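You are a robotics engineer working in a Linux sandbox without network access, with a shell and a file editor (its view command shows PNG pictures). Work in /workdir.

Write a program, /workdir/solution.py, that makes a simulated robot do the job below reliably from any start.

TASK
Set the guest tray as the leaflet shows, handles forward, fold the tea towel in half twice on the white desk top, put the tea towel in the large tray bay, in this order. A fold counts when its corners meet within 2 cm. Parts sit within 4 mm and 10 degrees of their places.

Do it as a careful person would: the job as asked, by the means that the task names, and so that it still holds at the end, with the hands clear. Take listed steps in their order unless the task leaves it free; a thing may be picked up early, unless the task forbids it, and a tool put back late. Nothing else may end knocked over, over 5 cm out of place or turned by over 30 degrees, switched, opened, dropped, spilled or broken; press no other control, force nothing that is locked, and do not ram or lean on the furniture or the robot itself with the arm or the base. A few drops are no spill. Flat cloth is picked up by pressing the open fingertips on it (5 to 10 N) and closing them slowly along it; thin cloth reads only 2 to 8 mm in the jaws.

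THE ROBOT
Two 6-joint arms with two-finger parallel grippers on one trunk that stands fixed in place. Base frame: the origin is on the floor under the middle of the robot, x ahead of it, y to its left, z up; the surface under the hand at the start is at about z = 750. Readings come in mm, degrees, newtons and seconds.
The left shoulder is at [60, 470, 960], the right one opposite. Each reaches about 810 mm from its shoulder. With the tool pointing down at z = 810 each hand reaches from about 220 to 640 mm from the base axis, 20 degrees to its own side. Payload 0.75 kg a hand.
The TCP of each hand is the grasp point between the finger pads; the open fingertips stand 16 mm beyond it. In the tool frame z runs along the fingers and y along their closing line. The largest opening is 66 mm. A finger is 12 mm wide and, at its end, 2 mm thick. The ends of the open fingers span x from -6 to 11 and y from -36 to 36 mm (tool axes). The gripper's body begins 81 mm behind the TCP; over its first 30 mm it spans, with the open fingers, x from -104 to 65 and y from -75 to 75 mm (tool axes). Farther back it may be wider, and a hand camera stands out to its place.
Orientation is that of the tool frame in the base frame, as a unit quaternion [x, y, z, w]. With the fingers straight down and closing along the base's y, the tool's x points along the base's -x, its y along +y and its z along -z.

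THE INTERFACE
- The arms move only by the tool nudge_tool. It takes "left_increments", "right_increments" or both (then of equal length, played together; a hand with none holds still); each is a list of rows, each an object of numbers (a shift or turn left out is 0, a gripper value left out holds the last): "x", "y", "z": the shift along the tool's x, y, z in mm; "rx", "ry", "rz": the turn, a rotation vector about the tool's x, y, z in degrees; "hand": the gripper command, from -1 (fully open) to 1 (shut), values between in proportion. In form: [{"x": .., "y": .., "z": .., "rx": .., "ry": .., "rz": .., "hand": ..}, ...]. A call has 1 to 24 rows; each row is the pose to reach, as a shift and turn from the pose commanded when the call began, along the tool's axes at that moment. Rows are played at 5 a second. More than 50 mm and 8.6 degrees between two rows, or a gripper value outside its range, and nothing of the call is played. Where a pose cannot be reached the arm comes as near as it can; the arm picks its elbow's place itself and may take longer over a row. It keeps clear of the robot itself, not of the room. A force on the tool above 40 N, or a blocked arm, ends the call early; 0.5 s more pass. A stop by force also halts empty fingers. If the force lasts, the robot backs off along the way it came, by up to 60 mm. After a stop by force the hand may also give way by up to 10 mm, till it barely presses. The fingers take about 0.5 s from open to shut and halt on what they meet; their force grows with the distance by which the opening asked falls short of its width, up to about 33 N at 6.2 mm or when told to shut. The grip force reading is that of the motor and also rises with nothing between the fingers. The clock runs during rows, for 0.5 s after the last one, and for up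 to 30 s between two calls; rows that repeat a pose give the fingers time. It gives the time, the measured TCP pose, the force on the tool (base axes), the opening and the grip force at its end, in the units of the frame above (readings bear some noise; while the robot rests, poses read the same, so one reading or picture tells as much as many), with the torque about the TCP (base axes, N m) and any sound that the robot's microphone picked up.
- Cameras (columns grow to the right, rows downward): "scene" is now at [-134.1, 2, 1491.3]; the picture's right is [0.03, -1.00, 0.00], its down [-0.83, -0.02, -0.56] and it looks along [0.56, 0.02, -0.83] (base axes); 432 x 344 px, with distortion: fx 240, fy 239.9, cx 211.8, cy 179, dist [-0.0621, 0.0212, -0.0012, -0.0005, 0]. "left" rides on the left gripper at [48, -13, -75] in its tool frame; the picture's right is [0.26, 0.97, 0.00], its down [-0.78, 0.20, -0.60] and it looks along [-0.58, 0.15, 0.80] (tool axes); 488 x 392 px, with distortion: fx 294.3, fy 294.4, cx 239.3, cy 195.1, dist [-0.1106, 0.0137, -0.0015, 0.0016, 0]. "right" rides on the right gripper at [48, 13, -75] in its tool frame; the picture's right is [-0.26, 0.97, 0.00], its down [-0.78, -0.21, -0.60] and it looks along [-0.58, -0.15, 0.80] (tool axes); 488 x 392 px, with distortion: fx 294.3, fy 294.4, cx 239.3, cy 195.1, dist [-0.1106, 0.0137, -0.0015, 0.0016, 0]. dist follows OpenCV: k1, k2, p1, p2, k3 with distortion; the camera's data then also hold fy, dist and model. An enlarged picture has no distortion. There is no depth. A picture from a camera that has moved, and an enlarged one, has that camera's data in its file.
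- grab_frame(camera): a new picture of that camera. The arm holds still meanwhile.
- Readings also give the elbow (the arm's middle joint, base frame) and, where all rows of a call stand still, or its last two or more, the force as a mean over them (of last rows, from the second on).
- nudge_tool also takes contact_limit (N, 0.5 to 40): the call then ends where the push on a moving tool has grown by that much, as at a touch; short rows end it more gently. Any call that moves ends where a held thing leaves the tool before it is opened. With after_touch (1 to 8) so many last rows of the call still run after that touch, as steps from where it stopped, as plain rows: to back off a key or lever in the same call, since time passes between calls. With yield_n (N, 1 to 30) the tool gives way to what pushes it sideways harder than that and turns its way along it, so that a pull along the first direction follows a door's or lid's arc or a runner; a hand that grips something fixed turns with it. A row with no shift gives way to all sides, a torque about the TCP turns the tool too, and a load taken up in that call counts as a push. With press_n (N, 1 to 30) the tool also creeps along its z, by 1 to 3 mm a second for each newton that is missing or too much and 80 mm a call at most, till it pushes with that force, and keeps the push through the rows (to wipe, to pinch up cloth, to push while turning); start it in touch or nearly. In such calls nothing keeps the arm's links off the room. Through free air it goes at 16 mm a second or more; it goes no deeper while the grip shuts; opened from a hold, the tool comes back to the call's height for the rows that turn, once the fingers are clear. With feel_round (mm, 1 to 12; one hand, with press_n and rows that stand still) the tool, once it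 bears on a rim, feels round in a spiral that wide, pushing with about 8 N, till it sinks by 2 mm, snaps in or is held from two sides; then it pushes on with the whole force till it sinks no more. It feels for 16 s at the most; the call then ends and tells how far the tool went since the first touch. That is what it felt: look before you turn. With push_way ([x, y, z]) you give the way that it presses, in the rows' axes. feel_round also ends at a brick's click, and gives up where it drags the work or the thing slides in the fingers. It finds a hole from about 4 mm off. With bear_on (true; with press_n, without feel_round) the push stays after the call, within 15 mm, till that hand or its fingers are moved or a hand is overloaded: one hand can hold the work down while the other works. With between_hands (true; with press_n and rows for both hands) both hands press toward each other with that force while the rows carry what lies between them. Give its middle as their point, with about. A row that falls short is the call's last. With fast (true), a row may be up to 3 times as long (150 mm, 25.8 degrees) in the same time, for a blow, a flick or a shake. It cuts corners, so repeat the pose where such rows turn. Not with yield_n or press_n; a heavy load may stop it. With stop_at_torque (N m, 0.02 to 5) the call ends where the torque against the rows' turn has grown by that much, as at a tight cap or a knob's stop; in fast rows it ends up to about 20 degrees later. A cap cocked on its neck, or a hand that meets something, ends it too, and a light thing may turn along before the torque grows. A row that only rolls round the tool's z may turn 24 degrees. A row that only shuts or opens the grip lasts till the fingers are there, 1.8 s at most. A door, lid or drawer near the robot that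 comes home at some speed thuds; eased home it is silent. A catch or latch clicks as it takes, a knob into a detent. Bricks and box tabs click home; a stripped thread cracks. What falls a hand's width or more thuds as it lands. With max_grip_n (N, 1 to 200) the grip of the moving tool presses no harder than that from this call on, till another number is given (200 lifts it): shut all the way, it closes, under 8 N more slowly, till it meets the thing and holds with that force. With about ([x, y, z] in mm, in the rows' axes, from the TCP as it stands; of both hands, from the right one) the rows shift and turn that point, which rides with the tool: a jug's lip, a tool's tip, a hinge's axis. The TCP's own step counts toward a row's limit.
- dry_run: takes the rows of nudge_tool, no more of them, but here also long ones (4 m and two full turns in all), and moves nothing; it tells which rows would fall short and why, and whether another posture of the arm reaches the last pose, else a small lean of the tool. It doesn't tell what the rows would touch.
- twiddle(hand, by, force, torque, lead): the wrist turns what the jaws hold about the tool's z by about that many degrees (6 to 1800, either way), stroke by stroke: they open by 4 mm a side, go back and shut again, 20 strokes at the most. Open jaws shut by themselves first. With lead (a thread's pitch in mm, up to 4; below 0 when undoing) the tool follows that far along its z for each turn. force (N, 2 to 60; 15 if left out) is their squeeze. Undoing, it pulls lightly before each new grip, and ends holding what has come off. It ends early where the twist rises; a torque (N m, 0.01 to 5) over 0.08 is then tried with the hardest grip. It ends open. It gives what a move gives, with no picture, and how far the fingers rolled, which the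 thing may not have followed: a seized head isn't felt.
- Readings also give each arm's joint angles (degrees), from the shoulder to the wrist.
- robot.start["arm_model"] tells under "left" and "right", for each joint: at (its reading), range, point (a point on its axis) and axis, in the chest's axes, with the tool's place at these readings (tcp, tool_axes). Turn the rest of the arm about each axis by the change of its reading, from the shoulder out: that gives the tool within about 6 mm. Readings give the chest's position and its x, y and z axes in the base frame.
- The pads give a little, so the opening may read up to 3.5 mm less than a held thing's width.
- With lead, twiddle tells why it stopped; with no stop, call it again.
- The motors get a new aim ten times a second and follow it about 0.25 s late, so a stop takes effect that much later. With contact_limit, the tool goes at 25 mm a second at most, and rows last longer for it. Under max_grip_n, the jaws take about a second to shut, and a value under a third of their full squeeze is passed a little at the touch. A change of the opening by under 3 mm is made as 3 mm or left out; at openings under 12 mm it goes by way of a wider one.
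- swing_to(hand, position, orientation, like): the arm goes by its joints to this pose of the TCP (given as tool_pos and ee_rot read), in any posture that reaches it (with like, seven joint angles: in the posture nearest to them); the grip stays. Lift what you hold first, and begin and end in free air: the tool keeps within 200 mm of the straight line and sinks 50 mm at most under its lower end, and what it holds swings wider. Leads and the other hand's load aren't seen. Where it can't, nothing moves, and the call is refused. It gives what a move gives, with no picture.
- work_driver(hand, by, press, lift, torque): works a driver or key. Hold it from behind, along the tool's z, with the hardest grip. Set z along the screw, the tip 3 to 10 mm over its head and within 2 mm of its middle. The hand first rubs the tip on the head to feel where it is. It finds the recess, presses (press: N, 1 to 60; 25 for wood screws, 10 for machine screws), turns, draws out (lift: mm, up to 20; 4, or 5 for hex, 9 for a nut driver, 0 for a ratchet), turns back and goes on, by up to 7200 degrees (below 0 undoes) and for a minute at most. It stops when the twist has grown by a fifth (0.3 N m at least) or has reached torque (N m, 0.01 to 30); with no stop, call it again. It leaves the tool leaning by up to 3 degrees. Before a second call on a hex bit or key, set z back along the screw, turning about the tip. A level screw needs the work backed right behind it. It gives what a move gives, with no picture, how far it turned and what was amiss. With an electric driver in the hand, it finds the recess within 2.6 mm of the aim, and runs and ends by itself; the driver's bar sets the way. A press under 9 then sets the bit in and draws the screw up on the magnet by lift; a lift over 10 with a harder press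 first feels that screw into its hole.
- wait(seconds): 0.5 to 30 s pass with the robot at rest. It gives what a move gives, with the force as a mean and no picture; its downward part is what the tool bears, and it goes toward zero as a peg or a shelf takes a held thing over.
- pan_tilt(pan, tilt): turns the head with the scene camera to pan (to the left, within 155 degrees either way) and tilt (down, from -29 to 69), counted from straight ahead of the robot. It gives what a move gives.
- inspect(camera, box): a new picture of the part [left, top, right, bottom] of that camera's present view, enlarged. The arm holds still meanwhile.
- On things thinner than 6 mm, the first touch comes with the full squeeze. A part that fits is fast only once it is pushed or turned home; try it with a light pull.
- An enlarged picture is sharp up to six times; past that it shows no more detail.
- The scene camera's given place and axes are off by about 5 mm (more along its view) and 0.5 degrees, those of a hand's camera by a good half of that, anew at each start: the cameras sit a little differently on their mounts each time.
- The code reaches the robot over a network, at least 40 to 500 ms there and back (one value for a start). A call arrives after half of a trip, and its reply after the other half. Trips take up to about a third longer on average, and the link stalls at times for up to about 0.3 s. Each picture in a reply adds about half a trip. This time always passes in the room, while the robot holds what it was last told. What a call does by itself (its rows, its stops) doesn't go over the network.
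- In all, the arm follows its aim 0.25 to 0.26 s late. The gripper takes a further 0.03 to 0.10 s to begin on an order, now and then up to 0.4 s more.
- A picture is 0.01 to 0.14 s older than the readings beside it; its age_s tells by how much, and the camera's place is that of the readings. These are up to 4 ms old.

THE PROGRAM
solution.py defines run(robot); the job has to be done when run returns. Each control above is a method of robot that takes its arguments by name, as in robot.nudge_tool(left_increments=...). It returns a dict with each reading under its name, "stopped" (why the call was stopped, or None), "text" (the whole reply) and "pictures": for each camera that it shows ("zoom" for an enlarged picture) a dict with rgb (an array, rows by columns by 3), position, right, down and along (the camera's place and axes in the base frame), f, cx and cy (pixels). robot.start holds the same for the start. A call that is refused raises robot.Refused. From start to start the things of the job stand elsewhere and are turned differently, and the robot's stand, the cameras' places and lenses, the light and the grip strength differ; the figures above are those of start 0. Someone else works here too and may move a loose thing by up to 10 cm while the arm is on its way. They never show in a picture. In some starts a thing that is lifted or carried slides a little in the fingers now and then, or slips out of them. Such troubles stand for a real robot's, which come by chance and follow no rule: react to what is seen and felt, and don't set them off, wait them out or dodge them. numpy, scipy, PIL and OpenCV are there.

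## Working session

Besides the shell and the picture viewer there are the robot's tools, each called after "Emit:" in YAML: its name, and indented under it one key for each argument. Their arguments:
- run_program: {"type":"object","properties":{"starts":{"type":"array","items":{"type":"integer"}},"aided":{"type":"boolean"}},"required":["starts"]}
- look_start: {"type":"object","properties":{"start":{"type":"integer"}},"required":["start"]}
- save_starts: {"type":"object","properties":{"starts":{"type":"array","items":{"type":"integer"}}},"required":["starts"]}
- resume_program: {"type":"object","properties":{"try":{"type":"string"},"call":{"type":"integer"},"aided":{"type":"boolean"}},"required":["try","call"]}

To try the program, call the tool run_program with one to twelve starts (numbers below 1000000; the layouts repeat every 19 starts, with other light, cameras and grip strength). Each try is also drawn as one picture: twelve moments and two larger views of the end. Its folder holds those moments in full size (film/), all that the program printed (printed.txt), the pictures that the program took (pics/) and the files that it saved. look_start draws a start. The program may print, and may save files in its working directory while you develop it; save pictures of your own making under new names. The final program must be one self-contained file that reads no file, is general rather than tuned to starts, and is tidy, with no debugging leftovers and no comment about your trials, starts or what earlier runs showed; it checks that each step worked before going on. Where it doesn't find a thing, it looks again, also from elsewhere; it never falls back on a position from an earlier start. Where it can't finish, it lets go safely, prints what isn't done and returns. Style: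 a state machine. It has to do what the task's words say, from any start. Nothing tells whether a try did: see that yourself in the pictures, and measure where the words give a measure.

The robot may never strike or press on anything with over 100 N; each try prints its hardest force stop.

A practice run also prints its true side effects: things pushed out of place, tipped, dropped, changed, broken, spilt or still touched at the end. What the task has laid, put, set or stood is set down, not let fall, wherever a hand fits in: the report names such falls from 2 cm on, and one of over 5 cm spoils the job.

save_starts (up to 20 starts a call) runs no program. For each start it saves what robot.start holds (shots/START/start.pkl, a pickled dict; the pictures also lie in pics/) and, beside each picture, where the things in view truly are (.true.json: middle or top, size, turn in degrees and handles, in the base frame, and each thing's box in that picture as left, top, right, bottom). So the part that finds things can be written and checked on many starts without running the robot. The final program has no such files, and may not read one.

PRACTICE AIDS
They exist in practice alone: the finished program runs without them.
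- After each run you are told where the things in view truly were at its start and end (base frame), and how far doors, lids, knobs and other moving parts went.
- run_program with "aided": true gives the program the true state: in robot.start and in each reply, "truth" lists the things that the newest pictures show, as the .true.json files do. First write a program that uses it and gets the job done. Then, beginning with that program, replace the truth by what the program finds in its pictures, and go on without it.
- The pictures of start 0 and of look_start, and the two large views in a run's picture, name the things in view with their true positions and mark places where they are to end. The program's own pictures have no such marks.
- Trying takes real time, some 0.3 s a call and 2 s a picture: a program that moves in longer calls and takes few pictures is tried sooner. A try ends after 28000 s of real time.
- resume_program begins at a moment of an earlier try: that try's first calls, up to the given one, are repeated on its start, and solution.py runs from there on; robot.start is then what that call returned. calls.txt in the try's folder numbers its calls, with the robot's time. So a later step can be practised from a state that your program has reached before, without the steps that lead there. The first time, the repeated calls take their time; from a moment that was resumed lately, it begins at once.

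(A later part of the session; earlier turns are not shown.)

```bash
cd /workdir && cat src/f_cloth.py
```

```text
# ---------------------------------------------------------- handling the towel

TIPS = np.array([2.7, 0.0, 16.0])
TOWEL_BOX = box_corners((200, 100), (790, 650), DESK + 10)
NARROW_GRIPPER = gripper_points(34)
PINCH_FORCE = 7
TWO_PLIES = (2.65, 5.2)  # what the jaws read on a double edge
# Carrying an edge over: radius of its arc, how far in from the arc and how high it peaks, and its slack.
MIDDLE_ARC = (128, 0, 154, -10)
MIDDLE_SHIFT = 11
FLAP_ARCS = {1: (132, 35, 150, -12), -1: (135, 35, 150, 3)}
# Where the fingertips end, from the spot that the cloth in them is to cover: along, to the left, up.
MIDDLE_AIM = (-6, -16, 9)
FLAP_AIMS = {1: (-5, -16, 17), -1: (8, 3, 17)}
END_PINCH = (74, 44, -3)  # in from the open side, opening, outer finger in from the end
END_LIFT, END_BULGE, END_SHORT, END_DROP = 264, 17, 18, 15
BAY_LIFT = 105
CUFF_LANES = ((100, -25), (50, 10), (90, 0))  # in from the open side, and bearing
TOP_BODY = patch((55, 175), (-125, -12))
CUFF_FIT = .82
TOP_AIM = (5, -5)
BAY_PINCH = 44


class ClothHand:
    """The moves of a hand that works cloth with its fingertips."""

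    def __init__(self, cell, arm):
        self.cell, self.arm = cell, arm

    def tips(self):
        return apply(self.arm.tool(), TIPS)

    def yaw(self):
        return bearing(self.arm.tool()[:3, 1]) - 90

    def reach(self, point, yaw, toward=None, tilt=np.zeros(3)):
        """Pose with the fingertips on a point, leaning toward a bearing no more than the arm and the wall need."""
        toward = bearing(point - SHOULDER[self.arm.side]) if toward is None else toward
        upright = turn(np.cross(tilt, UP)) @ tool_pose(point, yaw, 0)[:3, :3]
        front = max(self.cell.wall() - 14, point[0] + 22)
        for lean in range(60):
            rotation = turn(-lean * heading(toward + 90)) @ upright
            tool = raised(pose(point - rotation @ TIPS, rotation), 4.6 * abs(rotation[2, 0]) + abs(rotation[2, 1]))
            q = self.arm.solve(tool)
            clear = apply(tool, NARROW_GRIPPER)[:, 0].max() < front
            if q is not None and q[2] > 34 and self.arm.margin(tool) > 0 and clear:
                return tool
        raise Trouble("a place on the towel is out of reach")

    def flat_reach(self, point, yaw):
        """Like `reach`, with both fingertips at one height."""
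        facing_out = abs(wrap(yaw - bearing(point - SHOULDER[self.arm.side]))) < 90
        return self.reach(point, yaw, yaw if facing_out else yaw + 180)

    def push_way(self):
        """The way to press, in the tool's axes, so that the soft arm bears straight down."""
        arm = self.arm
        slopes = np.array([apply(arm.tool(arm.q + .1 * step), TIPS) - self.tips() for step in np.eye(6)])
        give = slopes.T @ (np.array([.15, .15, .125, .5, .5, .5]) * slopes[:, 2])
        return (-unit(give) @ arm.tool()[:3, :3]).tolist()

    def press(self, tool, opening, force):
        """Come down on the cloth with open fingers."""
        arm = self.arm
        self.cell.travel(arm, raised(tool, 35))
        arm.jaws(opening, opening, max_grip_n=200)
        arm.line(raised(tool, 8))
        arm.line(raised(tool, 1.5), 6)
        arm.settle(apply(tool, TIPS) + 1.5 * UP, TIPS, 1.5, 1)
        arm.jaws(*[opening] * 8, press_n=force, push_way=self.push_way())

    def pinch(self, point, height, yaw, opening):
        self.press(self.flat_reach(point * LEVEL + (DESK + height) * UP, yaw), opening, PINCH_FORCE)
        try:
            self.gather()
        except Slip:
            self.gather()
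        self.check_hold()

    def gather(self):
        """Close the fingers slowly along the cloth."""
        arm = self.arm
        arm.jaws(*np.linspace(arm.opening, 0, round(arm.opening / 4) + 1), 0, 0, press_n=PINCH_FORCE, push_way=self.push_way())

    def check_hold(self):
        if self.arm.opening < .6:
            raise Trouble("the fingers hold no cloth")

    def lead(self, tools, speed=14.0, **options):
        """Lead the fingertips on a smooth path through these poses."""
        tools = [self.arm.tool()] + tools
        first = tools[0][:3, :3]
        knots = np.array([np.r_[apply(tool, TIPS), turn_vector(tool[:3, :3] @ first.T)] for tool in tools])
        marks = np.r_[0, np.cumsum(np.linalg.norm(np.diff(knots, axis=0), axis=1) + .01)]
        path = PchipInterpolator(marks / marks[-1], knots)

        def tool_at(t):
            rotation = turn(path(t)[3:]) @ first
            return pose(path(t)[:3] - rotation @ TIPS, rotation)

        self.arm.follow(tool_at, speed, **options)

    def carry(self, tools, speed=14.0):
        self.lead(tools, speed)
        self.check_hold()

    def lift(self, height):
        tool = raised(self.arm.tool(), height)
        self.lead([tool if self.arm.ease(tool) > 8 else self.reach(self.tips() + height * UP, self.yaw())], 10)

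    def release(self):
        self.arm.jaws(16, 32, 32)
        self.lift(35)

    def arc(self, start, start_yaw, end, end_yaw, way, arc):
        """Poses that take a pinched edge over a crease that lies across `way`; the second is the peak."""
        radius, peak_in, height, slack = arc
        crease = end * LEVEL + DESK * UP - radius * way
        back = (start - crease) @ way
        aside, turning = (start - crease) * LEVEL - back * way, wrap(start_yaw - end_yaw)
        stations = (((back + peak_in) / 2, .57 * height + 4, .75), (peak_in, height + 6, .5),
                    (.574 * (radius + slack), .819 * (radius + slack) + 4, .28),
                    (.883 * (radius + slack), .47 * (radius + slack) + 4, .1), (radius, end[2] - DESK, 0))
        return [self.reach(crease + out * way + up * UP + share * aside, end_yaw + share * turning)
                for out, up, share in stations]

    def sweep(self, point, way, opening, lean, back, ahead, height):
        """Slip the hindmost fingertip under a cuff that lies toward `back` of a point, and turn it over."""
        yaw = bearing(way) - 90

        def station(out, up):
            tool = self.reach(point * LEVEL + (out + opening / 2) * way + (DESK + up) * UP, yaw, tilt=lean * way)
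            tip = apply(tool, [(x, -np.sign(tool[:3, 1] @ way) * opening / 2, 16) for x in (-1.8, 7.5)])
            return pose(tool[:3, 3] + (point + out * way - tip.mean(0)) * LEVEL + (DESK + up - tip[:, 2].min()) * UP, tool[:3, :3])

        if self.tips()[2] > DESK + 100:
            self.cell.travel(self.arm, station(-back, height + 35))
        self.arm.jaws(*np.linspace(self.arm.opening, opening, 4)[1:], opening)
        self.lead([station(-back, height + 22), station(-back, height + 2)], 7)
        self.lead([station(-back / 2, height), station(0, height + 1), station(ahead / 2, height + 8),
                   station(ahead + 5, height + 16), station(ahead + 10, height + 45)], 6)


class Towel:
    """Folds the towel with the left hand: lengthwise by its middle and its two flaps, then across."""

    def __init__(self, cell):
        self.cell, self.hand = cell, ClothHand(cell, cell.arms["left"])
        self.outline = self.shape = self.flat = None

    def look(self, box=TOWEL_BOX):
        return Sight(self.cell.zoom(box))

    def survey(self):
        """See how the towel lies, with both arms out of the way; None once it has reached the tray."""
        self.cell.make_way()
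        self.outline = self.look(box_corners((200, -200), (790, 650), DESK + 10)).outline()
        if self.outline[:, 1].mean() < self.cell.tray()[1, 3] + TRAY_HALF[1]:
            return None
        self.shape = Shape(self.look(box_corners(self.outline.min(0) - 30, self.outline.max(0) + 30, DESK + 10)))
        if self.shape.measures(TOWEL_LENGTH, TOWEL_WIDTH, 22):
            self.flat = self.shape
        return self.shape

    def lies_in_bay(self):
        """Whether all of the towel shows within the large bay."""
        return (abs(apply(inverse(self.cell.tray()), self.outline)[:, :2] + [RINGS_TO_BAY - 10, 0]) < [108, 145]).all()

    def wanted_shift(self):
        """How far the flat towel should be drawn forward and to the left, to lie clear of the robot and the tray."""
        tray_side = self.cell.tray()[1, 3] + TRAY_HALF[1]
        ahead = max(278 - self.shape.point(self.shape.length - TOWEL_LENGTH + 4, 0)[0], 0)
        return np.array([ahead, np.clip(tray_side + 30 - self.outline[:, 1].min(), 0, .6 * ahead), 0])

    def slide(self):
        """Draw the flat towel forward by its far end, under the open fingertips."""
        hand, shape, shift = self.hand, self.shape, self.wanted_shift()
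        start = shape.point(shape.length - 35, shape.width / 2 - .5 * wrap(bearing(shift) - shape.bearing))
        hand.press(hand.flat_reach(start - 2 * UP, shape.bearing), 66, 3)
        hand.lead([hand.flat_reach(hand.tips() + shift, shape.bearing)], 6, press_n=3, push_way=hand.push_way())
        hand.lift(35)

    def carry_middle(self, attempt):
        """Carry the middle of the right edge onto the left edge; the two ends trail as flaps."""
        hand, shape = self.hand, self.shape
        middle = shape.length / 2 + MIDDLE_SHIFT
        pattern = shape.sight.pattern(shape.frame, np.vstack([patch((-12, 200), (-70, 12), 5), patch((200, 300), (-30, 12), 5)]))
        hand.pinch(shape.point(middle, shape.right_edge(middle) - 8), 1, shape.bearing, 24 + 4 * attempt)
        start, yaw, frame = hand.tips(), hand.yaw(), shape.frame
        aim = np.array(MIDDLE_AIM) + (apply(inverse(frame), start)[0], 0, 0)
        for stations in (slice(2), slice(2, None)):
            frame, fit = self.look().match(pattern, frame)
            if fit < .65 and hand.tips()[2] < DESK + 20:
                raise Trouble("the towel is not where it was")
            hand.carry(hand.arc(start, yaw, apply(frame, aim), bearing(frame[:3, 0]), frame[:3, 1], MIDDLE_ARC)[stations])
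        hand.release()

    def lay_flap(self, way, attempt):
        """Lay the corner of the near (-1) or far (1) flap on the corner below it."""
        hand, shape, opening = self.hand, self.shape, 25 + way + 2 * attempt
        corner, inward = shape.flap(way)
        self.cell.travel(hand.arm, raised(hand.flat_reach(corner + 10 * heading(inward) - 22 * heading(inward - 90), inward - 90), 55))
        hand.arm.jaws(40, 40)
        seen, halving, fit = Sight(self.cell.photo(hand.arm)).corner(corner, inward, 12)
        if fit > .7:
            corner, inward = seen, halving
        hand.pinch(corner + (opening / 2 - 2) * heading(inward), 1, inward - 90, opening)
        end = apply(shape.frame, np.array(FLAP_AIMS[way]) + (shape.length * (way > 0), 0, 0))
        stations = hand.arc(hand.tips(), inward - 90, end, shape.bearing - 42 * way, shape.left, FLAP_ARCS[way])
        hand.carry(stations[:2])
        hand.carry(stations[2:])
        hand.release()

    def fold_across(self, attempt):
        """Lay the near end of the strip on its far end, and lay it again while the picture shows it off."""
        hand, shape = self.hand, self.shape
        across, opening, inset = END_PINCH
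        opening, yaw = opening + 4 * attempt, shape.bearing - 90
        near, far = shape.near_end(across), self.flat.length + 3
        pattern = shape.sight.pattern(shape.frame, patch((far - 70, far + 16), (-170, 16), 5))
        hand.pinch(shape.point(near + inset + opening / 2, across), 3, yaw, opening)
        start = hand.tips() * LEVEL + DESK * UP
        if hand.arm.opening > TWO_PLIES[0]:
            hand.carry([hand.reach(start + 10 * shape.along + 80 * UP, yaw)], 10)
        if not TWO_PLIES[0] < hand.arm.opening < TWO_PLIES[1]:
            hand.lead([hand.reach(start - .15 * (hand.tips()[2] - DESK) * shape.along + 8 * UP, yaw)], 8)
            raise Trouble("the fingers did not get both plies")
        taken = near + inset + opening
        peak, bulge, aside = [hand.reach(start + 25 * shape.along + (END_LIFT - taken) * UP, yaw)], END_BULGE, 0
        hand.carry(peak, 10)
        for again in range(3):
            corner = self.look().match(pattern, shape.frame, (-150, 30), 32, 10)[0] @ pose((far, 0, 0))
            edge, along = shape.sight.far_edge(shape.frame @ pose((far, 0, 0))), corner[:3, 0]
            end, yaw = apply(corner, (END_SHORT - taken, aside - across, END_DROP)), bearing(along) - 90
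            rise = hand.tips() - end + 27 * UP
            descent = [hand.reach(end + share * rise + bulge * np.sin(np.pi * share ** .8) * (.75 * along + .66 * UP), yaw)
                       for share in (.7, .45, .2, 0)]
            hand.carry(descent, 10)
            sight = self.look()
            miss, drag = self.top_miss(sight, corner), (sight.far_edge(corner) - edge) * along
            self.spy(miss, drag, corner)
            ahead, left, _ = (miss - drag) @ corner[:3, :3]
            if again == 2 or abs(ahead) < 9 and abs(left) < 7:
                break
            bulge, aside = bulge - .7 * ahead, aside - .8 * left
            hand.carry(descent[2::-1] + peak, 10)
        hand.sweep(hand.tips(), along, 66, 8, 33, 40, 11)

    def top_miss(self, sight, corner):
        """How far the corner of the ply on top lies from where it should, by the pattern that the ply shows."""
        flat, goal = self.flat, corner @ pose((*TOP_AIM, 10), turn([0, 180, 0]))
        seen, fit = sight.match(flat.sight.pattern(flat.frame, TOP_BODY), goal, (-24, 28), 24, 8)
        return (seen - goal)[:3, 3] * (fit > .7)

    def has_cuff(self):
        """Whether some of the packet's far end fails to show the ply that should lie on top."""
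        shape, flat = self.shape, self.flat
        frame = raised(shape.frame, 10) @ pose((shape.length - 10, 0, 0), turn([0, 180, 0]))
        frame, _ = shape.sight.match(flat.sight.pattern(flat.frame, TOP_BODY), frame, (-24, 24), 16, 6)
        ends = (flat.sight.pattern(flat.frame, patch((6, 56), lane, 3)) for lane in ((-66, -6), (-130, -75)))
        return min(shape.sight.match(end, frame, (-8, 8), 8, 4)[1] for end in ends) < CUFF_FIT

    def open_cuff(self, attempt):
        shape, (across, slant) = self.shape, CUFF_LANES[attempt]
        self.hand.sweep(shape.point(shape.length - 50, across), heading(max(shape.bearing + slant, -28)), 0, 20, 45, 45, 11)

    def move_to_bay(self, attempt):
        """Lead the packet by its crease over the tray's rim, and lay it in the large bay."""
        hand, shape, tray = self.hand, self.shape, self.cell.tray()
        across, opening, way = shape.width / 2, min(BAY_PINCH + 4 * attempt, 66), -tray[:3, 1]
        yaw, last = shape.bearing - 90, bearing(tray[:3, 0])
        hand.pinch(shape.point(shape.near_end(across) + opening / 2 - 5, across), 7, yaw, opening)
        start = hand.tips()
        rim, end = apply(tray, [(-RINGS_TO_BAY - 15, 190, 0), (-RINGS_TO_BAY, -90, 0)])

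        def station(point, height, share):
            return hand.reach(point * LEVEL + (DESK + height) * UP, yaw + share * (last - yaw))

        hand.carry([station(start, BAY_LIFT / 2, 0), station(start + 10 * way, BAY_LIFT, .05)], 8)
        hand.carry([station(np.array([rim[0], .6 * start[1] + .4 * rim[1], 0]), BAY_LIFT, .6), station(rim, BAY_LIFT, 1)], 8)
        hand.carry([station(end - 58 * way, BAY_LIFT, 1)], 8)
        hand.carry([station(end - 26 * way, .55 * BAY_LIFT, 1), station(end, 17, 1)], 8)
        self.cell.touch_tray(1)
        hand.arm.jaws(10, 20, 20)
        hand.arm.line(hand.arm.tool() @ pose((0, 0, -45)), 8)
```

```bash
cd /workdir && cat src/g_job.py && cat mk.sh ed.py && cat p4.py
```

```text
# --------------------------------------------------------- the state machine

MOST_TROUBLES, MOST_ATTEMPTS = 10, 4


class Job:
    """Each state does one step, and names the state that comes next."""

    def __init__(self, robot):
        self.robot, self.cell = robot, Cell(robot)
        self.world, self.parts, self.towel = self.cell.world, Parts(self.cell), Towel(self.cell)
        self.troubles, self.attempts, self.checkpoint = 0, {}, self.survey

    def survey(self):
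        cell = self.cell
        cell.make_way()
        cell.find_rings()
        cell.find_leaflet()
        cell.find_things(self.world.holders + self.world.cups)
        for arm in cell.arms.values():
            cell.make_way(arm)
            cell.calibrate(arm)
        return self.check_tray

    def check_tray(self):
        parts, holders = self.parts, self.world.holders
        self.checkpoint = self.check_tray
        self.cell.check_things()
        for thing in holders + self.world.cups:
            if not thing.found:
                raise Trouble(f"the {thing} is not to be seen")
        if not all(map(parts.is_set, holders)):
            return self.set_holder
        return self.check_towel if all(map(self.world.cup_in, holders)) else self.set_cup

    def set_holder(self):
        parts = self.parts
        for holder in self.world.holders:
            if not parts.is_set(holder):
                cup = self.world.cup_in(holder)
                parts.hop(cup or holder, parts.free_spot(cup) if cup else parts.place_in_ring(holder))
                return self.set_holder
        return self.check_tray

    def set_cup(self):
        parts, world = self.parts, self.world
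        placed = [world.cup_in(holder) for holder in world.holders]
        if all(placed) or not all(map(parts.is_set, world.holders)):
            return self.check_tray
        seat = world.foot(world.holders[placed.index(None)]) * LEVEL + (TRAY_FLOOR + CUP_SEAT) * UP
        free = [cup for cup in world.cups if cup not in placed]
        parts.hop(min(free, key=lambda cup: np.linalg.norm(world.foot(cup) - seat)), pose(seat))
        return self.set_cup

    def attempt(self, step):
        """How often a step has been tried before; it is given up after a few."""
        self.attempts[step] = self.attempts.get(step, -1) + 1
        if self.attempts[step] >= MOST_ATTEMPTS:
            raise GiveUp(f"{step} did not work")
        return self.attempts[step]

    def check_towel(self):
        towel, self.checkpoint = self.towel, self.check_towel
        shape = towel.survey()
        if shape is None:
            if not towel.lies_in_bay():
                raise GiveUp("the towel lies over the tray's rim")
            return None
        if shape is towel.flat:
            return self.slide_towel if towel.wanted_shift()[0] > 16 and "sliding" not in self.attempts else self.carry_middle
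        if shape.length > TOWEL_LENGTH - 50 and shape.width < TOWEL_WIDTH - 50:
            return self.lay_near_flap if shape.flap(-1) else self.lay_far_flap if shape.flap(1) else self.fold_across
        if shape.length < TOWEL_LENGTH / 2 + 50 and shape.width < TOWEL_WIDTH / 2 + 50:
            return self.open_cuff if towel.has_cuff() and self.attempts.get("opening the cuff") != 2 else self.move_to_bay
        raise GiveUp("the towel is crumpled")

    def slide_towel(self):
        self.attempt("sliding")
        self.towel.slide()
        return self.check_towel

    def carry_middle(self):
        self.towel.carry_middle(self.attempt("carrying the towel's middle over"))
        return self.check_towel

    def lay_far_flap(self):
        self.towel.lay_flap(1, self.attempt("laying the far corner"))
        return self.check_towel

    def lay_near_flap(self):
        self.towel.lay_flap(-1, self.attempt("laying the near corner"))
        return self.check_towel

    def fold_across(self):
        self.towel.fold_across(self.attempt("the second fold"))
        return self.check_towel

    def open_cuff(self):
        self.towel.open_cuff(self.attempt("opening the cuff"))
        return self.check_towel

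    def move_to_bay(self):
        self.towel.move_to_bay(self.attempt("moving the towel to the tray"))
        return self.check_towel

    def let_go(self):
        """Put down whatever a hand holds, and lift both hands clear."""
        parts = self.parts
        if parts.in_hand:
            arm, thing, _ = parts.in_hand
            try:
                if arm.opening > 30:
                    parts.put_aside()
            except Trouble:
                pass
            thing.found, parts.in_hand = False, None
        for arm in self.cell.arms.values():
            if arm.opening < 64:
                arm.jaws(*[32 if arm.opening < 12 else 66] * 3)
            if arm.tool()[2, 3] < DESK + 110:
                arm.line(arm.within_reach(raised(arm.tool(), 45)), 12)

    def run(self):
        state = self.survey
        while state:
            try:
                state = state()
            except Trouble as trouble:
                print(f"{state.__name__}: {trouble}")
                self.troubles += 1
                self.let_go()
                self.cell.touch_tray(3)
                state = None if self.troubles >= MOST_TROUBLES or isinstance(trouble, GiveUp) else self.checkpoint
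cd /workdir; cat src/[a-z]_*.py dev1.py "$@" > solution.py; python3 names.py; date
def sub(f,a,b):
    f='/workdir/'+f; s=open(f).read(); assert s.count(a)==1,(f,a,s.count(a)); open(f,'w').write(s.replace(a,b))
def between(f,a,b,new):
    f='/workdir/'+f; s=open(f).read(); assert s.count(a)==1,(f,a,s.count(a)); i=s.index(a); j=s.index(b,i) if b else len(s); open(f,'w').write(s[:i]+new+s[j:])
A,B,C,D,E,F,G='src/a_base.py src/b_vision.py src/c_cell.py src/d_parts.py src/e_sight.py src/f_cloth.py src/g_job.py'.split()
STARTS=[437,438,439,440,441,443,444,446,448,449,451,455]
def variant(n):
    global BAY_PINCH,END_PINCH
    k=STARTS.index(n); s=(3,14)[k%2]; FLAP_ARCS[-1]=(135,35,150,s); END_PINCH=((74,84,94)[k%3],44,-3); BAY_PINCH=(54,64)[k//2%2]
    dbg('VARIANT',s,END_PINCH[0],'B',BAY_PINCH)
```

```bash
cd /workdir && cat src/a_base.py
```

```text
import cv2
import numpy as np
from scipy.interpolate import PchipInterpolator

DESK = 750.0
UP, LEVEL = np.array([0.0, 0.0, 1.0]), np.array([1.0, 1.0, 0.0])
SIDES = ("left", "right")


class Trouble(Exception):
    """A step did not work out as planned."""


class Slip(Trouble):
    """Something has left the fingers."""


class GiveUp(Trouble):
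    """The job cannot be finished."""


# ---------------------------------------------------------------- geometry

def turn(vector):
    """Rotation matrix of a rotation vector in degrees."""
    return cv2.Rodrigues(np.radians(np.asarray(vector, float)))[0]


def turn_vector(rotation):
    """Rotation vector, in degrees, of a rotation matrix."""
    skew = np.array([rotation[2, 1] - rotation[1, 2], rotation[0, 2] - rotation[2, 0],
                     rotation[1, 0] - rotation[0, 1]]) / 2
    sine, cosine = np.linalg.norm(skew), (np.trace(rotation[:3, :3]) - 1) / 2
    if cosine < -0.9:
        return np.degrees(cv2.Rodrigues(np.ascontiguousarray(rotation[:3, :3]))[0].ravel())
    return np.degrees(skew * np.arctan2(sine, cosine) / max(sine, 1e-12))


def pose(position=(0, 0, 0), rotation=np.eye(3)):
    matrix = np.eye(4)
    matrix[:3, :3], matrix[:3, 3] = rotation, position
    return matrix


def small_pose(six):
    return pose(six[:3], turn(six[3:6]))


def inverse(matrix):
    return pose(-matrix[:3, 3] @ matrix[:3, :3], matrix[:3, :3].T)


def apply(matrix, points):
    return np.asarray(points, float) @ matrix[:3, :3].T + matrix[:3, 3]


def raised(matrix, height):
    return pose(matrix[:3, 3] + height * UP, matrix[:3, :3])


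def spun(matrix, degrees):
    return matrix @ pose(rotation=turn([0, 0, degrees]))


def heading(degrees):
    """Level unit vector(s) of the given bearing(s)."""
    angle = np.radians(degrees)
    return np.stack([np.cos(angle), np.sin(angle), 0 * angle], -1)


def bearing(vector):
    return np.degrees(np.arctan2(vector[1], vector[0]))


def wrap(degrees):
    return (degrees + 180) % 360 - 180


def unit(vector):
    return vector / (np.linalg.norm(vector, axis=-1, keepdims=True) + 1e-12)


def tool_pose(point, yaw, lean, at=(0, 0, 0)):
    """Pose that has the tool's point `at` on `point`, the fingers leaning toward `yaw`."""
    rotation = turn([0, 0, yaw]) @ turn([0, 180 - lean, 0])
    return pose(point - rotation @ np.asarray(at, float), rotation)


# -------------------------------------------------------------------- arms

SHOULDER = {"left": np.array([60.0, 470.0, 960.0]), "right": np.array([60.0, -470.0, 960.0])}
UPPER_ARM, FOREARM, HAND = np.array([59.55, 0.0, 300.0]), 300.0, 199.5
WRIST_TO_TOOL = turn([0, 90, 0])
JOINT_LOW = np.array([-120, -95, 16, -120, 14, -168])
JOINT_HIGH = np.array([120, 66, 170, 120, 120, 168])
LINK_WEIGHT = np.array([[0, 0, 0], [.8, .7, .9], [0, .7, .9], [0, 0, .9], [0, 0, .9], [0, 0, .9]]) * 9.81e-3


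def chain(side, q):
    """Tool pose of the ideal arm and the torques that its weight puts on the joints."""
    frames = [turn([0, 0, q[0]])]
    for vector in ([0, q[1], 0], [0, q[2] - 90, 0], [q[3], 0, 0], [0, q[4], 0], [q[5], 0, 0]):
        frames.append(frames[-1] @ turn(vector))
    shoulder = SHOULDER[side]
    elbow = shoulder + frames[1] @ UPPER_ARM
    wrist = elbow + frames[2][:, 0] * FOREARM
    axes = np.array([frame[:, k] for frame, k in zip(frames, (2, 1, 1, 0, 1, 0))])
    pivots = np.array([shoulder, shoulder, elbow, wrist, wrist, wrist])
    masses = np.array([.3 * shoulder + .7 * elbow, (elbow + wrist) / 2, wrist + 100 * axes[5]])
    lever = LINK_WEIGHT @ masses - LINK_WEIGHT.sum(1)[:, None] * pivots
    torque = lever[:, 0] * axes[:, 1] - lever[:, 1] * axes[:, 0]
    return pose(wrist + HAND * axes[5], frames[5] @ WRIST_TO_TOOL), torque


def joints_for(side, tool):
    """Joint angles of the ideal arm for a tool pose, or None beyond its reach."""
    wrist = tool[:3, 3] - HAND * tool[:3, 2] - SHOULDER[side]
    span, upper = np.linalg.norm(wrist), np.linalg.norm(UPPER_ARM)
    if not 30 < span < upper + FOREARM:
        return None
    at_shoulder = np.degrees(np.arccos((upper ** 2 + span ** 2 - FOREARM ** 2) / (2 * upper * span)))
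    at_elbow = np.degrees(np.arccos((upper ** 2 + FOREARM ** 2 - span ** 2) / (2 * upper * FOREARM)))
    slant = np.degrees(np.arccos(wrist[2] / span)) - at_shoulder
    q1 = slant - np.degrees(np.arctan2(UPPER_ARM[0], UPPER_ARM[2]))
    pitch = slant + 90 - at_elbow
    m = (turn([0, 0, bearing(wrist)]) @ turn([0, pitch, 0])).T @ tool[:3, :3] @ WRIST_TO_TOOL.T
    wrist_angles = np.arctan2(m[1, 0], -m[2, 0]), np.arccos(np.clip(m[0, 0], -1, 1)), np.arctan2(m[0, 1], m[0, 2])
    return np.r_[bearing(wrist), q1, pitch - q1 + 90, np.degrees(wrist_angles)]


def true_pose(side, q, errors):
    """Where the tool really is, given the arm's errors: joint zeros, flex, and seat of the base."""
    bent = q + errors[:6] + np.r_[0, errors[6:10], 0] * chain(side, q)[1]
    return base_error(side, errors) @ chain(side, bent)[0]


def base_error(side, errors):
    return pose(SHOULDER[side]) @ small_pose(errors[10:16]) @ pose(-SHOULDER[side])


def sag_and_slack(torque):
    """How far each soft joint sags under load, and how far friction holds it back."""
    sag = np.array([0, .1, 0, 0, .08, 0]) + np.array([0, .15, .125, 0, .5, 0]) * torque
    slack = np.array([.3, .12, 0, .12, .12, .35]) + np.array([0, .08, .13, 0, 0, 0]) * abs(torque)
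    return sag, slack


class Arm:
    """Moves one arm to true poses, making up for its errors, sag and friction."""

    def __init__(self, robot, side, errors):
        self.robot, self.side, self.errors = robot, side, errors
        self.read(robot.start)
        self.aimed = self.q

    def read(self, reply):
        x, y, z, w = unit(np.array(reply[self.side + "_ee_rot"], float))
        angle = np.degrees(2 * np.arctan2(np.linalg.norm([x, y, z]), w))
        self.q = joints_for(self.side, pose(reply[self.side + "_tool_pos"], turn(unit(np.array([x, y, z])) * angle)))
        self.opening = reply[self.side + "_opening"]
        self.force = np.array(reply[self.side + "_wrist_force"])

    def tool(self, q=None):
        return true_pose(self.side, self.q if q is None else q, self.errors())

    def solve(self, tool, rough=False):
        """Joint readings at which the tool really has this pose, or None."""
        errors = self.errors()
        q = joints_for(self.side, inverse(base_error(self.side, errors)) @ tool)
        if q is None:
            return None
        q = q - errors[:6]
        if not rough:
            q = q - np.r_[0, errors[6:10], 0] * chain(self.side, q)[1]
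        q[5] = wrap(q[5])
        return q

    def margin(self, tool):
        """Degrees that the tightest joint has to spare at this pose."""
        q = self.solve(tool, rough=True)
        return -90.0 if q is None else min((q - JOINT_LOW).min(), (JOINT_HIGH - q).min())

    def ease(self, tool):
        """Like `margin`, but wary of a stretched elbow, where the arm is hard to steer."""
        q = self.solve(tool, rough=True)
        return -90.0 if q is None else min((q - JOINT_LOW).min() + 6, (JOINT_HIGH - q).min() + 6, q[2] - 22)

    def within_reach(self, tool):
        """The pose, drawn toward the shoulder as far as the arm needs."""
        tool = tool.copy()
        for _ in range(40):
            if self.ease(tool) < 6:
                tool[:3, 3] += 4 * unit((SHOULDER[self.side] - tool[:3, 3]) * LEVEL)
        return tool

    def command(self, q, way=0):
        """The pose to ask for so that the joints get to q, turning this way against their friction."""
        sag, slack = sag_and_slack(chain(self.side, q)[1])
        return chain(self.side, q - sag + slack * way)[0]

    def send(self, rows, **options):
        reply = self.robot.nudge_tool(**{self.side + "_increments": rows}, **options)
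        self.read(reply)
        if reply["stopped"]:
            kind = Slip if "left the tool" in reply["stopped"] else Trouble
            raise kind(f"the {self.side} arm was stopped: {reply['stopped']}")

    def play(self, path, **options):
        """Go through a list of joint readings, and end with no push left on the joints."""
        for part in np.array_split(np.array(path), -(-len(path) // 20)):
            origin = inverse(self.command(self.q + np.clip((self.aimed - self.q) / 2, -.3, .3)))
            last, way, commands = self.q, np.zeros(6), []
            for q in part:
                turning = abs(q - last) > 0.05
                way, last = np.where(turning, np.sign(q - last), way), np.where(turning, q, last)
                commands.append(self.command(q, way))
            rows, self.aimed = [np.zeros(6)], part[-1]
            for command in commands + 2 * commands[-1:] + [self.command(self.aimed)]:
                row = np.r_[(origin @ command)[:3, 3], turn_vector(origin @ command)]
                length = np.linalg.norm((row - rows[-1]).reshape(2, 3), axis=1) / [48, 8.4]
                rows += list(np.linspace(rows[-1], row, int(length.max()) + 2)[1:])
            for first in range(1, len(rows), 24):
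                steps = [inverse(small_pose(rows[first - 1])) @ small_pose(row) for row in rows[first:first + 24]]
                self.send([dict(zip(("x", "y", "z", "rx", "ry", "rz"), np.r_[step[:3, 3], turn_vector(step)].tolist()))
                           for step in steps], **options)
            if abs(self.q - self.aimed).max() > 12:
                raise Trouble(f"the {self.side} hand fell short of its aim")

    def paced(self, joints_at, speed):
        """Cut a path (a function on 0..1) into rows that start and end gently."""
        marks = np.linspace(0, 1, 61)
        tools = [chain(self.side, joints_at(mark))[0] for mark in marks]
        steps = [inverse(a) @ b for a, b in zip(tools, tools[1:])]
        effort = np.cumsum([0] + [max(np.linalg.norm(step[:3, 3]) / speed,
                                      np.linalg.norm(turn_vector(step)) / 6.0, 1e-6) for step in steps])
        shares = np.cumsum(np.r_[.5, np.ones(int(effort[-1])), .5]) if effort[-1] > .5 else np.ones(1)
        return [joints_at(mark) for mark in np.interp(shares / shares[-1] * effort[-1], effort, marks)]

    def swing(self, route, speed=27.0):
        """Go by way of these joint readings, all joints turning evenly between them."""
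        route = np.array(route)
        marks = np.cumsum(np.r_[0, abs(np.diff(route, axis=0)).max(1) + 1e-6])
        self.play(self.paced(lambda t: np.array([np.interp(t * marks[-1], marks, angles) for angles in route.T]), speed))

    def follow(self, tool_at, speed=20.0, **options):
        """Lead the tool from where it is along a path of true poses (a function on 0..1)."""
        def joints_at(t):
            q = self.solve(tool_at(t))
            if q is None:
                raise Trouble(f"the path is beyond the reach of the {self.side} arm")
            return q
        lag = self.q - joints_at(0)
        self.play(self.paced(lambda t: joints_at(t) + (1 - t) ** 2 * lag, speed), **options)

    def line(self, goal, speed=20.0):
        start = self.tool()
        swivel = turn_vector(start[:3, :3].T @ goal[:3, :3])
        self.follow(lambda t: pose(start[:3, 3] + t * (goal - start)[:3, 3], start[:3, :3] @ turn(t * swivel)), speed)

    def settle(self, point, at=(0, 0, 0), within=1.0, tries=3, **options):
        """Bring the tool's point `at` onto a nearby `point`, by the shoulder and the wrist alone."""
        fine = np.eye(6)[[1, 3, 4]]
        for _ in range(tries):
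            start = end = self.q
            if np.linalg.norm((point - apply(self.tool(), at)) * [1, 1, .4]) < within:
                break
            for _ in range(2):
                here = apply(self.tool(end), at)
                slopes = np.array([apply(self.tool(end + .1 * step), at) - here for step in fine]) / .1
                end = end + np.linalg.solve(slopes.T, point - here) @ fine
            end = np.where(abs(end - start) > .12, end, start)
            self.play(self.paced(lambda t: start + t * (end - start), 7), **options)
        return point - apply(self.tool(), at)

    def jaws(self, *openings, **options):
        """Set the jaws to these openings (mm), a row each, with the arm standing still."""
        self.send([{"hand": float(np.clip(1 - opening / 33, -1, 1))} for opening in openings], **options)
```

```bash
cd /workdir && cat src/e_sight.py && cat p3.py && cat dev1.py
```

```text
# ------------------------------------------------------------ seeing the towel

TOWEL_LENGTH, TOWEL_WIDTH = 416.0, 296.0
TOWEL_LEVEL = DESK + 3


def patch(xs, ys, step=4.0):
    """Grid points that fill a level rectangle, given by its ranges in x and y."""
    return np.mgrid[xs[0]:xs[1]:step, ys[0]:ys[1]:step, 0:1].reshape(3, -1).T


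def lying(point, degrees):
    """A level frame on the towel, with its x along this bearing."""
    return pose(point * LEVEL + TOWEL_LEVEL * UP, turn([0, 0, degrees]))


class Sight:
    """A picture read as cloth: the towel is warmer in tone than the desk, and its stripes are green."""

    def __init__(self, picture):
        self.picture = picture
        red, green, blue = np.moveaxis(np.log(cv2.GaussianBlur(picture.rgb, (0, 0), .7) + 6), -1, 0)
        warmth, stripes = green - blue, green - red
        lit = (green > np.percentile(green, 85) - .7) & (picture.clear > .99)
        desk = lit & (abs(warmth - np.percentile(warmth[lit], 15)) < .04)
        warmth, stripes = warmth - np.median(warmth[desk]), stripes - np.median(stripes[desk])
        cloth = np.clip((warmth - np.maximum(.5 * stripes, -1.5 * stripes - .02) - .068) / .04, -1, 1)
        told = ((green > np.median(green[desk]) - 1.1) | (stripes > .15)) * picture.clear
        self.features = np.dstack([cloth, np.clip(stripes / .12, 0, 2), np.ones_like(cloth)]) * told[..., None]

    def at(self, points):
        """For each point: towel (1) or not (-1), how green, and whether the picture tells."""
        return sample(self.features, self.picture.pixels(points))

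    def outline(self, low=SEARCH_LOW, high=SEARCH_HIGH):
        """Points round the largest striped patch within a box."""
        points = self.picture.plan(TOWEL_LEVEL, low, high, 1.5)[0]
        cloth, stripes, _ = np.moveaxis(self.at(points), -1, 0)
        mask = cv2.morphologyEx((cloth > 0).astype(np.uint8), cv2.MORPH_OPEN, np.ones((3, 3), np.uint8))
        contours = cv2.findContours(mask, cv2.RETR_EXTERNAL, cv2.CHAIN_APPROX_NONE)[0]
        for contour in sorted(contours, key=cv2.contourArea, reverse=True):
            inside = cv2.drawContours(np.zeros_like(mask), [contour], 0, 1, cv2.FILLED) > 0
            if cv2.contourArea(contour) > 4000 and np.mean(stripes[inside] > .4) > .15:
                return points[contour[:, 0, 1], contour[:, 0, 0]]
        raise Trouble("the towel is not to be seen")

    def corner(self, near, inward, reach):
        """The best square corner about a point: its place, the bearing that halves it, and its fit (up to 1)."""
        places = near + np.c_[square_of_shifts(reach, 1), np.zeros((2 * reach + 1) ** 2)]
        along, across = np.arange(3, 42, 4.)[:, None, None], np.array([1.5, 4, 7])[:, None]
        rated = []
        for halving in inward + np.arange(-30, 31, 5):
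            a, b = heading([halving - 45, halving + 45])
            fits = 0
            for side in (1, -1):
                probes = np.vstack([(along + side * 3) * a + side * across * b, (along + side * 3) * b + side * across * a])
                fits = fits + side * self.at(places[:, None] + probes.reshape(-1, 3))[..., 0].mean(1) / 2
            rated.append((fits.max(), places[fits > fits.max() - .01].mean(0), halving))
        fit, place, halving = max(rated, key=lambda entry: entry[0])
        return place, halving, fit

    def far_edge(self, corner):
        """Where the strip ends on its creased side, measured along it from a frame at its far corner."""
        cloth = self.at(apply(corner, patch((-35, 30), (-135, -100), 1)))[:, 0]
        return np.flatnonzero(cloth.reshape(65, -1).mean(1) > 0).max(initial=0) - 35

    def pattern(self, frame, marks):
        """Those marks (in a frame on the towel) that the picture tells of, and how they look."""
        looks = self.at(apply(frame, marks))
        return marks[looks[:, 2] > .99], looks[looks[:, 2] > .99]

    def match(self, pattern, frame, ahead=(-18, 18), aside=18, swing=4):
        """Slide a frame to where the picture shows a pattern best; gives the frame and the fit (up to 1)."""
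        marks, looks = pattern
        middle = pose(marks.mean(0))
        shifts, angles = patch((ahead[0], ahead[1] + 1), (-aside, aside + 1), 4), np.arange(-swing, swing + .1, 2)
        for _ in range(2):
            rated = []
            for angle in angles:
                turned = apply(spun(middle, angle) @ inverse(middle), marks)
                seen = self.at(apply(frame, shifts[:, None] + turned))
                fits = (np.exp(-2 * ((seen - looks) ** 2).sum(-1)) + .5 * (1 - seen[..., 2])).mean(1)
                rated.append((fits.max(), shifts[np.argmax(fits)], angle))
            fit, shift, angle = max(rated, key=lambda entry: entry[0])
            shifts, angles = shift + patch((-3, 3.1), (-3, 3.1), 1), angle + np.arange(-1.5, 1.6, .25)
        return frame @ pose(shift) @ spun(middle, angle) @ inverse(middle), fit


class Shape:
    """How the towel lies. Its frame is at the near left corner, with x along the left edge."""

    def __init__(self, sight):
        self.sight, outline = sight, sight.outline()
        guess = (cv2.minAreaRect(outline[:, :2].astype(np.float32))[2] + 45) % 90 - 45
        near, far = (sight.corner(outline[np.argmax(outline @ heading(guess + outward))], guess + outward + 180, 10)[0]
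                     for outward in (135, 45))
        self.frame, self.length = lying(near, bearing(far - near)), np.linalg.norm(far - near)
        self.outline = apply(inverse(self.frame), outline)
        self.width = -self.outline[:, 1].min()
        self.area = cv2.contourArea(self.outline[:, :2].astype(np.float32))
        self.bearing, self.along, self.left = bearing(far - near), self.frame[:3, 0], self.frame[:3, 1]

    def point(self, along, across):
        """The point so far along the left edge, and so far in from it."""
        return apply(self.frame, (along, -across, 0))

    def measures(self, length, width, within):
        """Whether the outline is a rectangle of about this size."""
        return (abs(self.length - length) < within and abs(self.width - width) < within
                and self.area > .9 * (length - within / 2) * (width - within / 2))

    def near_end(self, across):
        """How far along lies the near end, so far in from the left edge."""
        lane = self.outline[abs(self.outline[:, 1] + across) < 6, 0]
        return np.median(lane[lane < lane.min() + 8])

    def right_edge(self, along):
        """How far in from the left edge lies the right one, so far along."""
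        lane = -self.outline[abs(self.outline[:, 0] - along) < 12, 1]
        return np.median(lane[lane > lane.max() - 8])

    def flap(self, way):
        """The corner of the near (-1) or far (1) flap, if it sticks out past the crease, and its inward bearing."""
        inward, waist = 58 if way > 0 else 110, min(map(self.right_edge, self.length / 2 + np.arange(-40, 41, 10)))
        half = self.outline[way * (self.outline[:, 0] - self.length / 2) > -10]
        if -half[:, 1].min() < waist + 17:
            return None
        half = half[half[:, 1] < half[:, 1].min() + 12]
        place, halving, fit = self.sight.corner(apply(self.frame, half[np.argmin(half @ heading(inward))]), self.bearing + inward, 12)
        return (place, halving) if fit > .6 else None
import os
NUMBER=int(os.getcwd().split('start')[-1]) if 'start' in os.getcwd() else 0
def spy(cls,name,after,before=None):
    f=getattr(cls,name)
    def g(self,*a,**k):
        if before: before(self,*a,**k)
        r=f(self,*a,**k); after and after(self,r,*a,**k); return r
    setattr(cls,name,g)
def corners(robot):
    for t in robot.truth or []:
        if t['name']=='tea towel': return np.array(t['own_corners'],float),t
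    return np.zeros((4,3)),dict(lies_open=0,top_z=0)
SEEN=[]
def seen(T,r,*a):
    c,t=corners(T.cell.robot); dbg('  towel',len(LOG)-1,c.astype(int).tolist(),t['lies_open'],t['top_z']); SEEN.append((len(LOG)-1,r.picture.camera,c)); pickle.dump(SEEN,open('seen.pkl','wb'))
spy(Towel,'look',seen)
def surveyed(T,s):
    c,t=corners(T.cell.robot)
    dbg('SURVEY',len(LOG)-1,c.astype(int).tolist(),'BAY' if s is None else f'{s.length:.0f}x{s.width:.0f}/{s.area/s.length/s.width:.2f} at {s.frame[:2,3]} {s.bearing:.0f}')
spy(Towel,'survey',surveyed)
spy(Sight,'match',lambda s,r,p,f,*a:dbg('    match',(inverse(f)@r[0])[:2,3],'%.1f fit %.2f'%(bearing((inverse(f)@r[0])[:3,0]),r[1])))
spy(ClothHand,'press',lambda s,r,t,*a:dbg('    pressed',len(LOG)-1,s.tips()-apply(t,TIPS),'roll %.1f'%np.degrees(s.arm.tool()[2,1])))
spy(ClothHand,'check_hold',None,lambda s:dbg('    hold',len(LOG)-1,s.tips(),s.arm.opening))
spy(ClothHand,'pinch',lambda s,r,*a:dbg('    closed',s.arm.opening))
for n in 'slide carry_middle lay_flap fold_across open_cuff move_to_bay'.split(): spy(Towel,n,None,lambda s,*a,n=n:dbg('STEP',n,*[x for x in a if np.isscalar(x)]))
def towel_only(J):
    def survey():
        c=J.cell; c.make_way(); c.find_rings(); c.find_leaflet(); c.calibrate(c.arms['left']); return J.check_towel
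    J.survey=survey
def _spy(s,miss,drag,c):
    R=inverse(c)[:3,:3]; dbg('  MISS',(R@(miss-drag))[:2],'drag',(R@drag)[0].round(),'c3',apply(inverse(c),corners(s.cell.robot)[0][3])[:2])
Towel.spy=_spy
def stage(H,*a,**k):
    if STAGE: 
        H.cell.robot.grab_frame(camera='scene'); c=corners(H.cell.robot)[0]; u=unit((c.mean(0)-H.tips())*LEVEL); dbg('  STAGE',STAGE[0],*['(%d,%d)'%(round(w@u),round(w@np.cross(UP,u))) for w in c[:3]-c[3]])
STAGE=[]
spy(Towel,'move_to_bay',lambda *a:STAGE.clear(),lambda *a:STAGE.append('B'))
def variant(k): pass
def main(robot):
    J=Job(robot); towel_only(J); variant(NUMBER); J.run(); J.cell.make_way(); J.towel.look(box_corners((200,-200),(790,650)))
    c,t=corners(robot); dbg('END',c.astype(int).tolist(),robot.clock); print('gap',round(max(np.linalg.norm((a-b)[:2]) for a in c for b in c)))

import pickle, time
LOG = []
class Rec:
    def __init__(s, robot): s.r = robot; s.start = robot.start; s.Refused = robot.Refused; LOG.append(('start', {}, robot.start)); s.truth = robot.start.get('truth'); s.clock=0
    def __getattr__(s, n):
        def f(**k):
            r = getattr(s.r, n)(**k); LOG.append((n, k, r))
            if r.get('truth'): s.truth = r['truth']
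            s.clock=r.get('clock',s.clock)
            return r
        return f
np.set_printoptions(linewidth=200, suppress=True, precision=1)
DBG=open('dbg.txt','w')
_print=print
def dbg(*a): _print(*a,file=DBG,flush=True)
def print(*a): dbg('PRINT',len(LOG)-1,*a); _print(*[str(v)[:100] for v in a])
_learn=World.learn
def learn(self,picture,*a,**k):
    self.reset(self.jitter,0,JITTER_SPREAD); c0=self.frames(picture,self.x)[0]; r=_learn(self,picture,*a,**k)
    d=np.eye(4) if c0 is None else inverse(c0)@self.frames(picture,self.x)[0]
    dbg('   learn',len(LOG)-1,picture.name,len(r[0]),'missed',[str(m) for m in r[1]],'jump',d[:3,3],turn_vector(d),'jit',np.round(abs(self.x[self.jitter]/JITTER_SPREAD).max(),1)); return r
World.learn=learn
def run(robot):
    t = time.time()
    try: main(Rec(robot))
    except Exception as e:
        import traceback; dbg(traceback.format_exc()); print('CRASH',repr(e))
    finally:
        pickle.dump(LOG, open('log.pkl', 'wb')); print('real', round(time.time() - t), 'cpu', round(time.process_time()))
```

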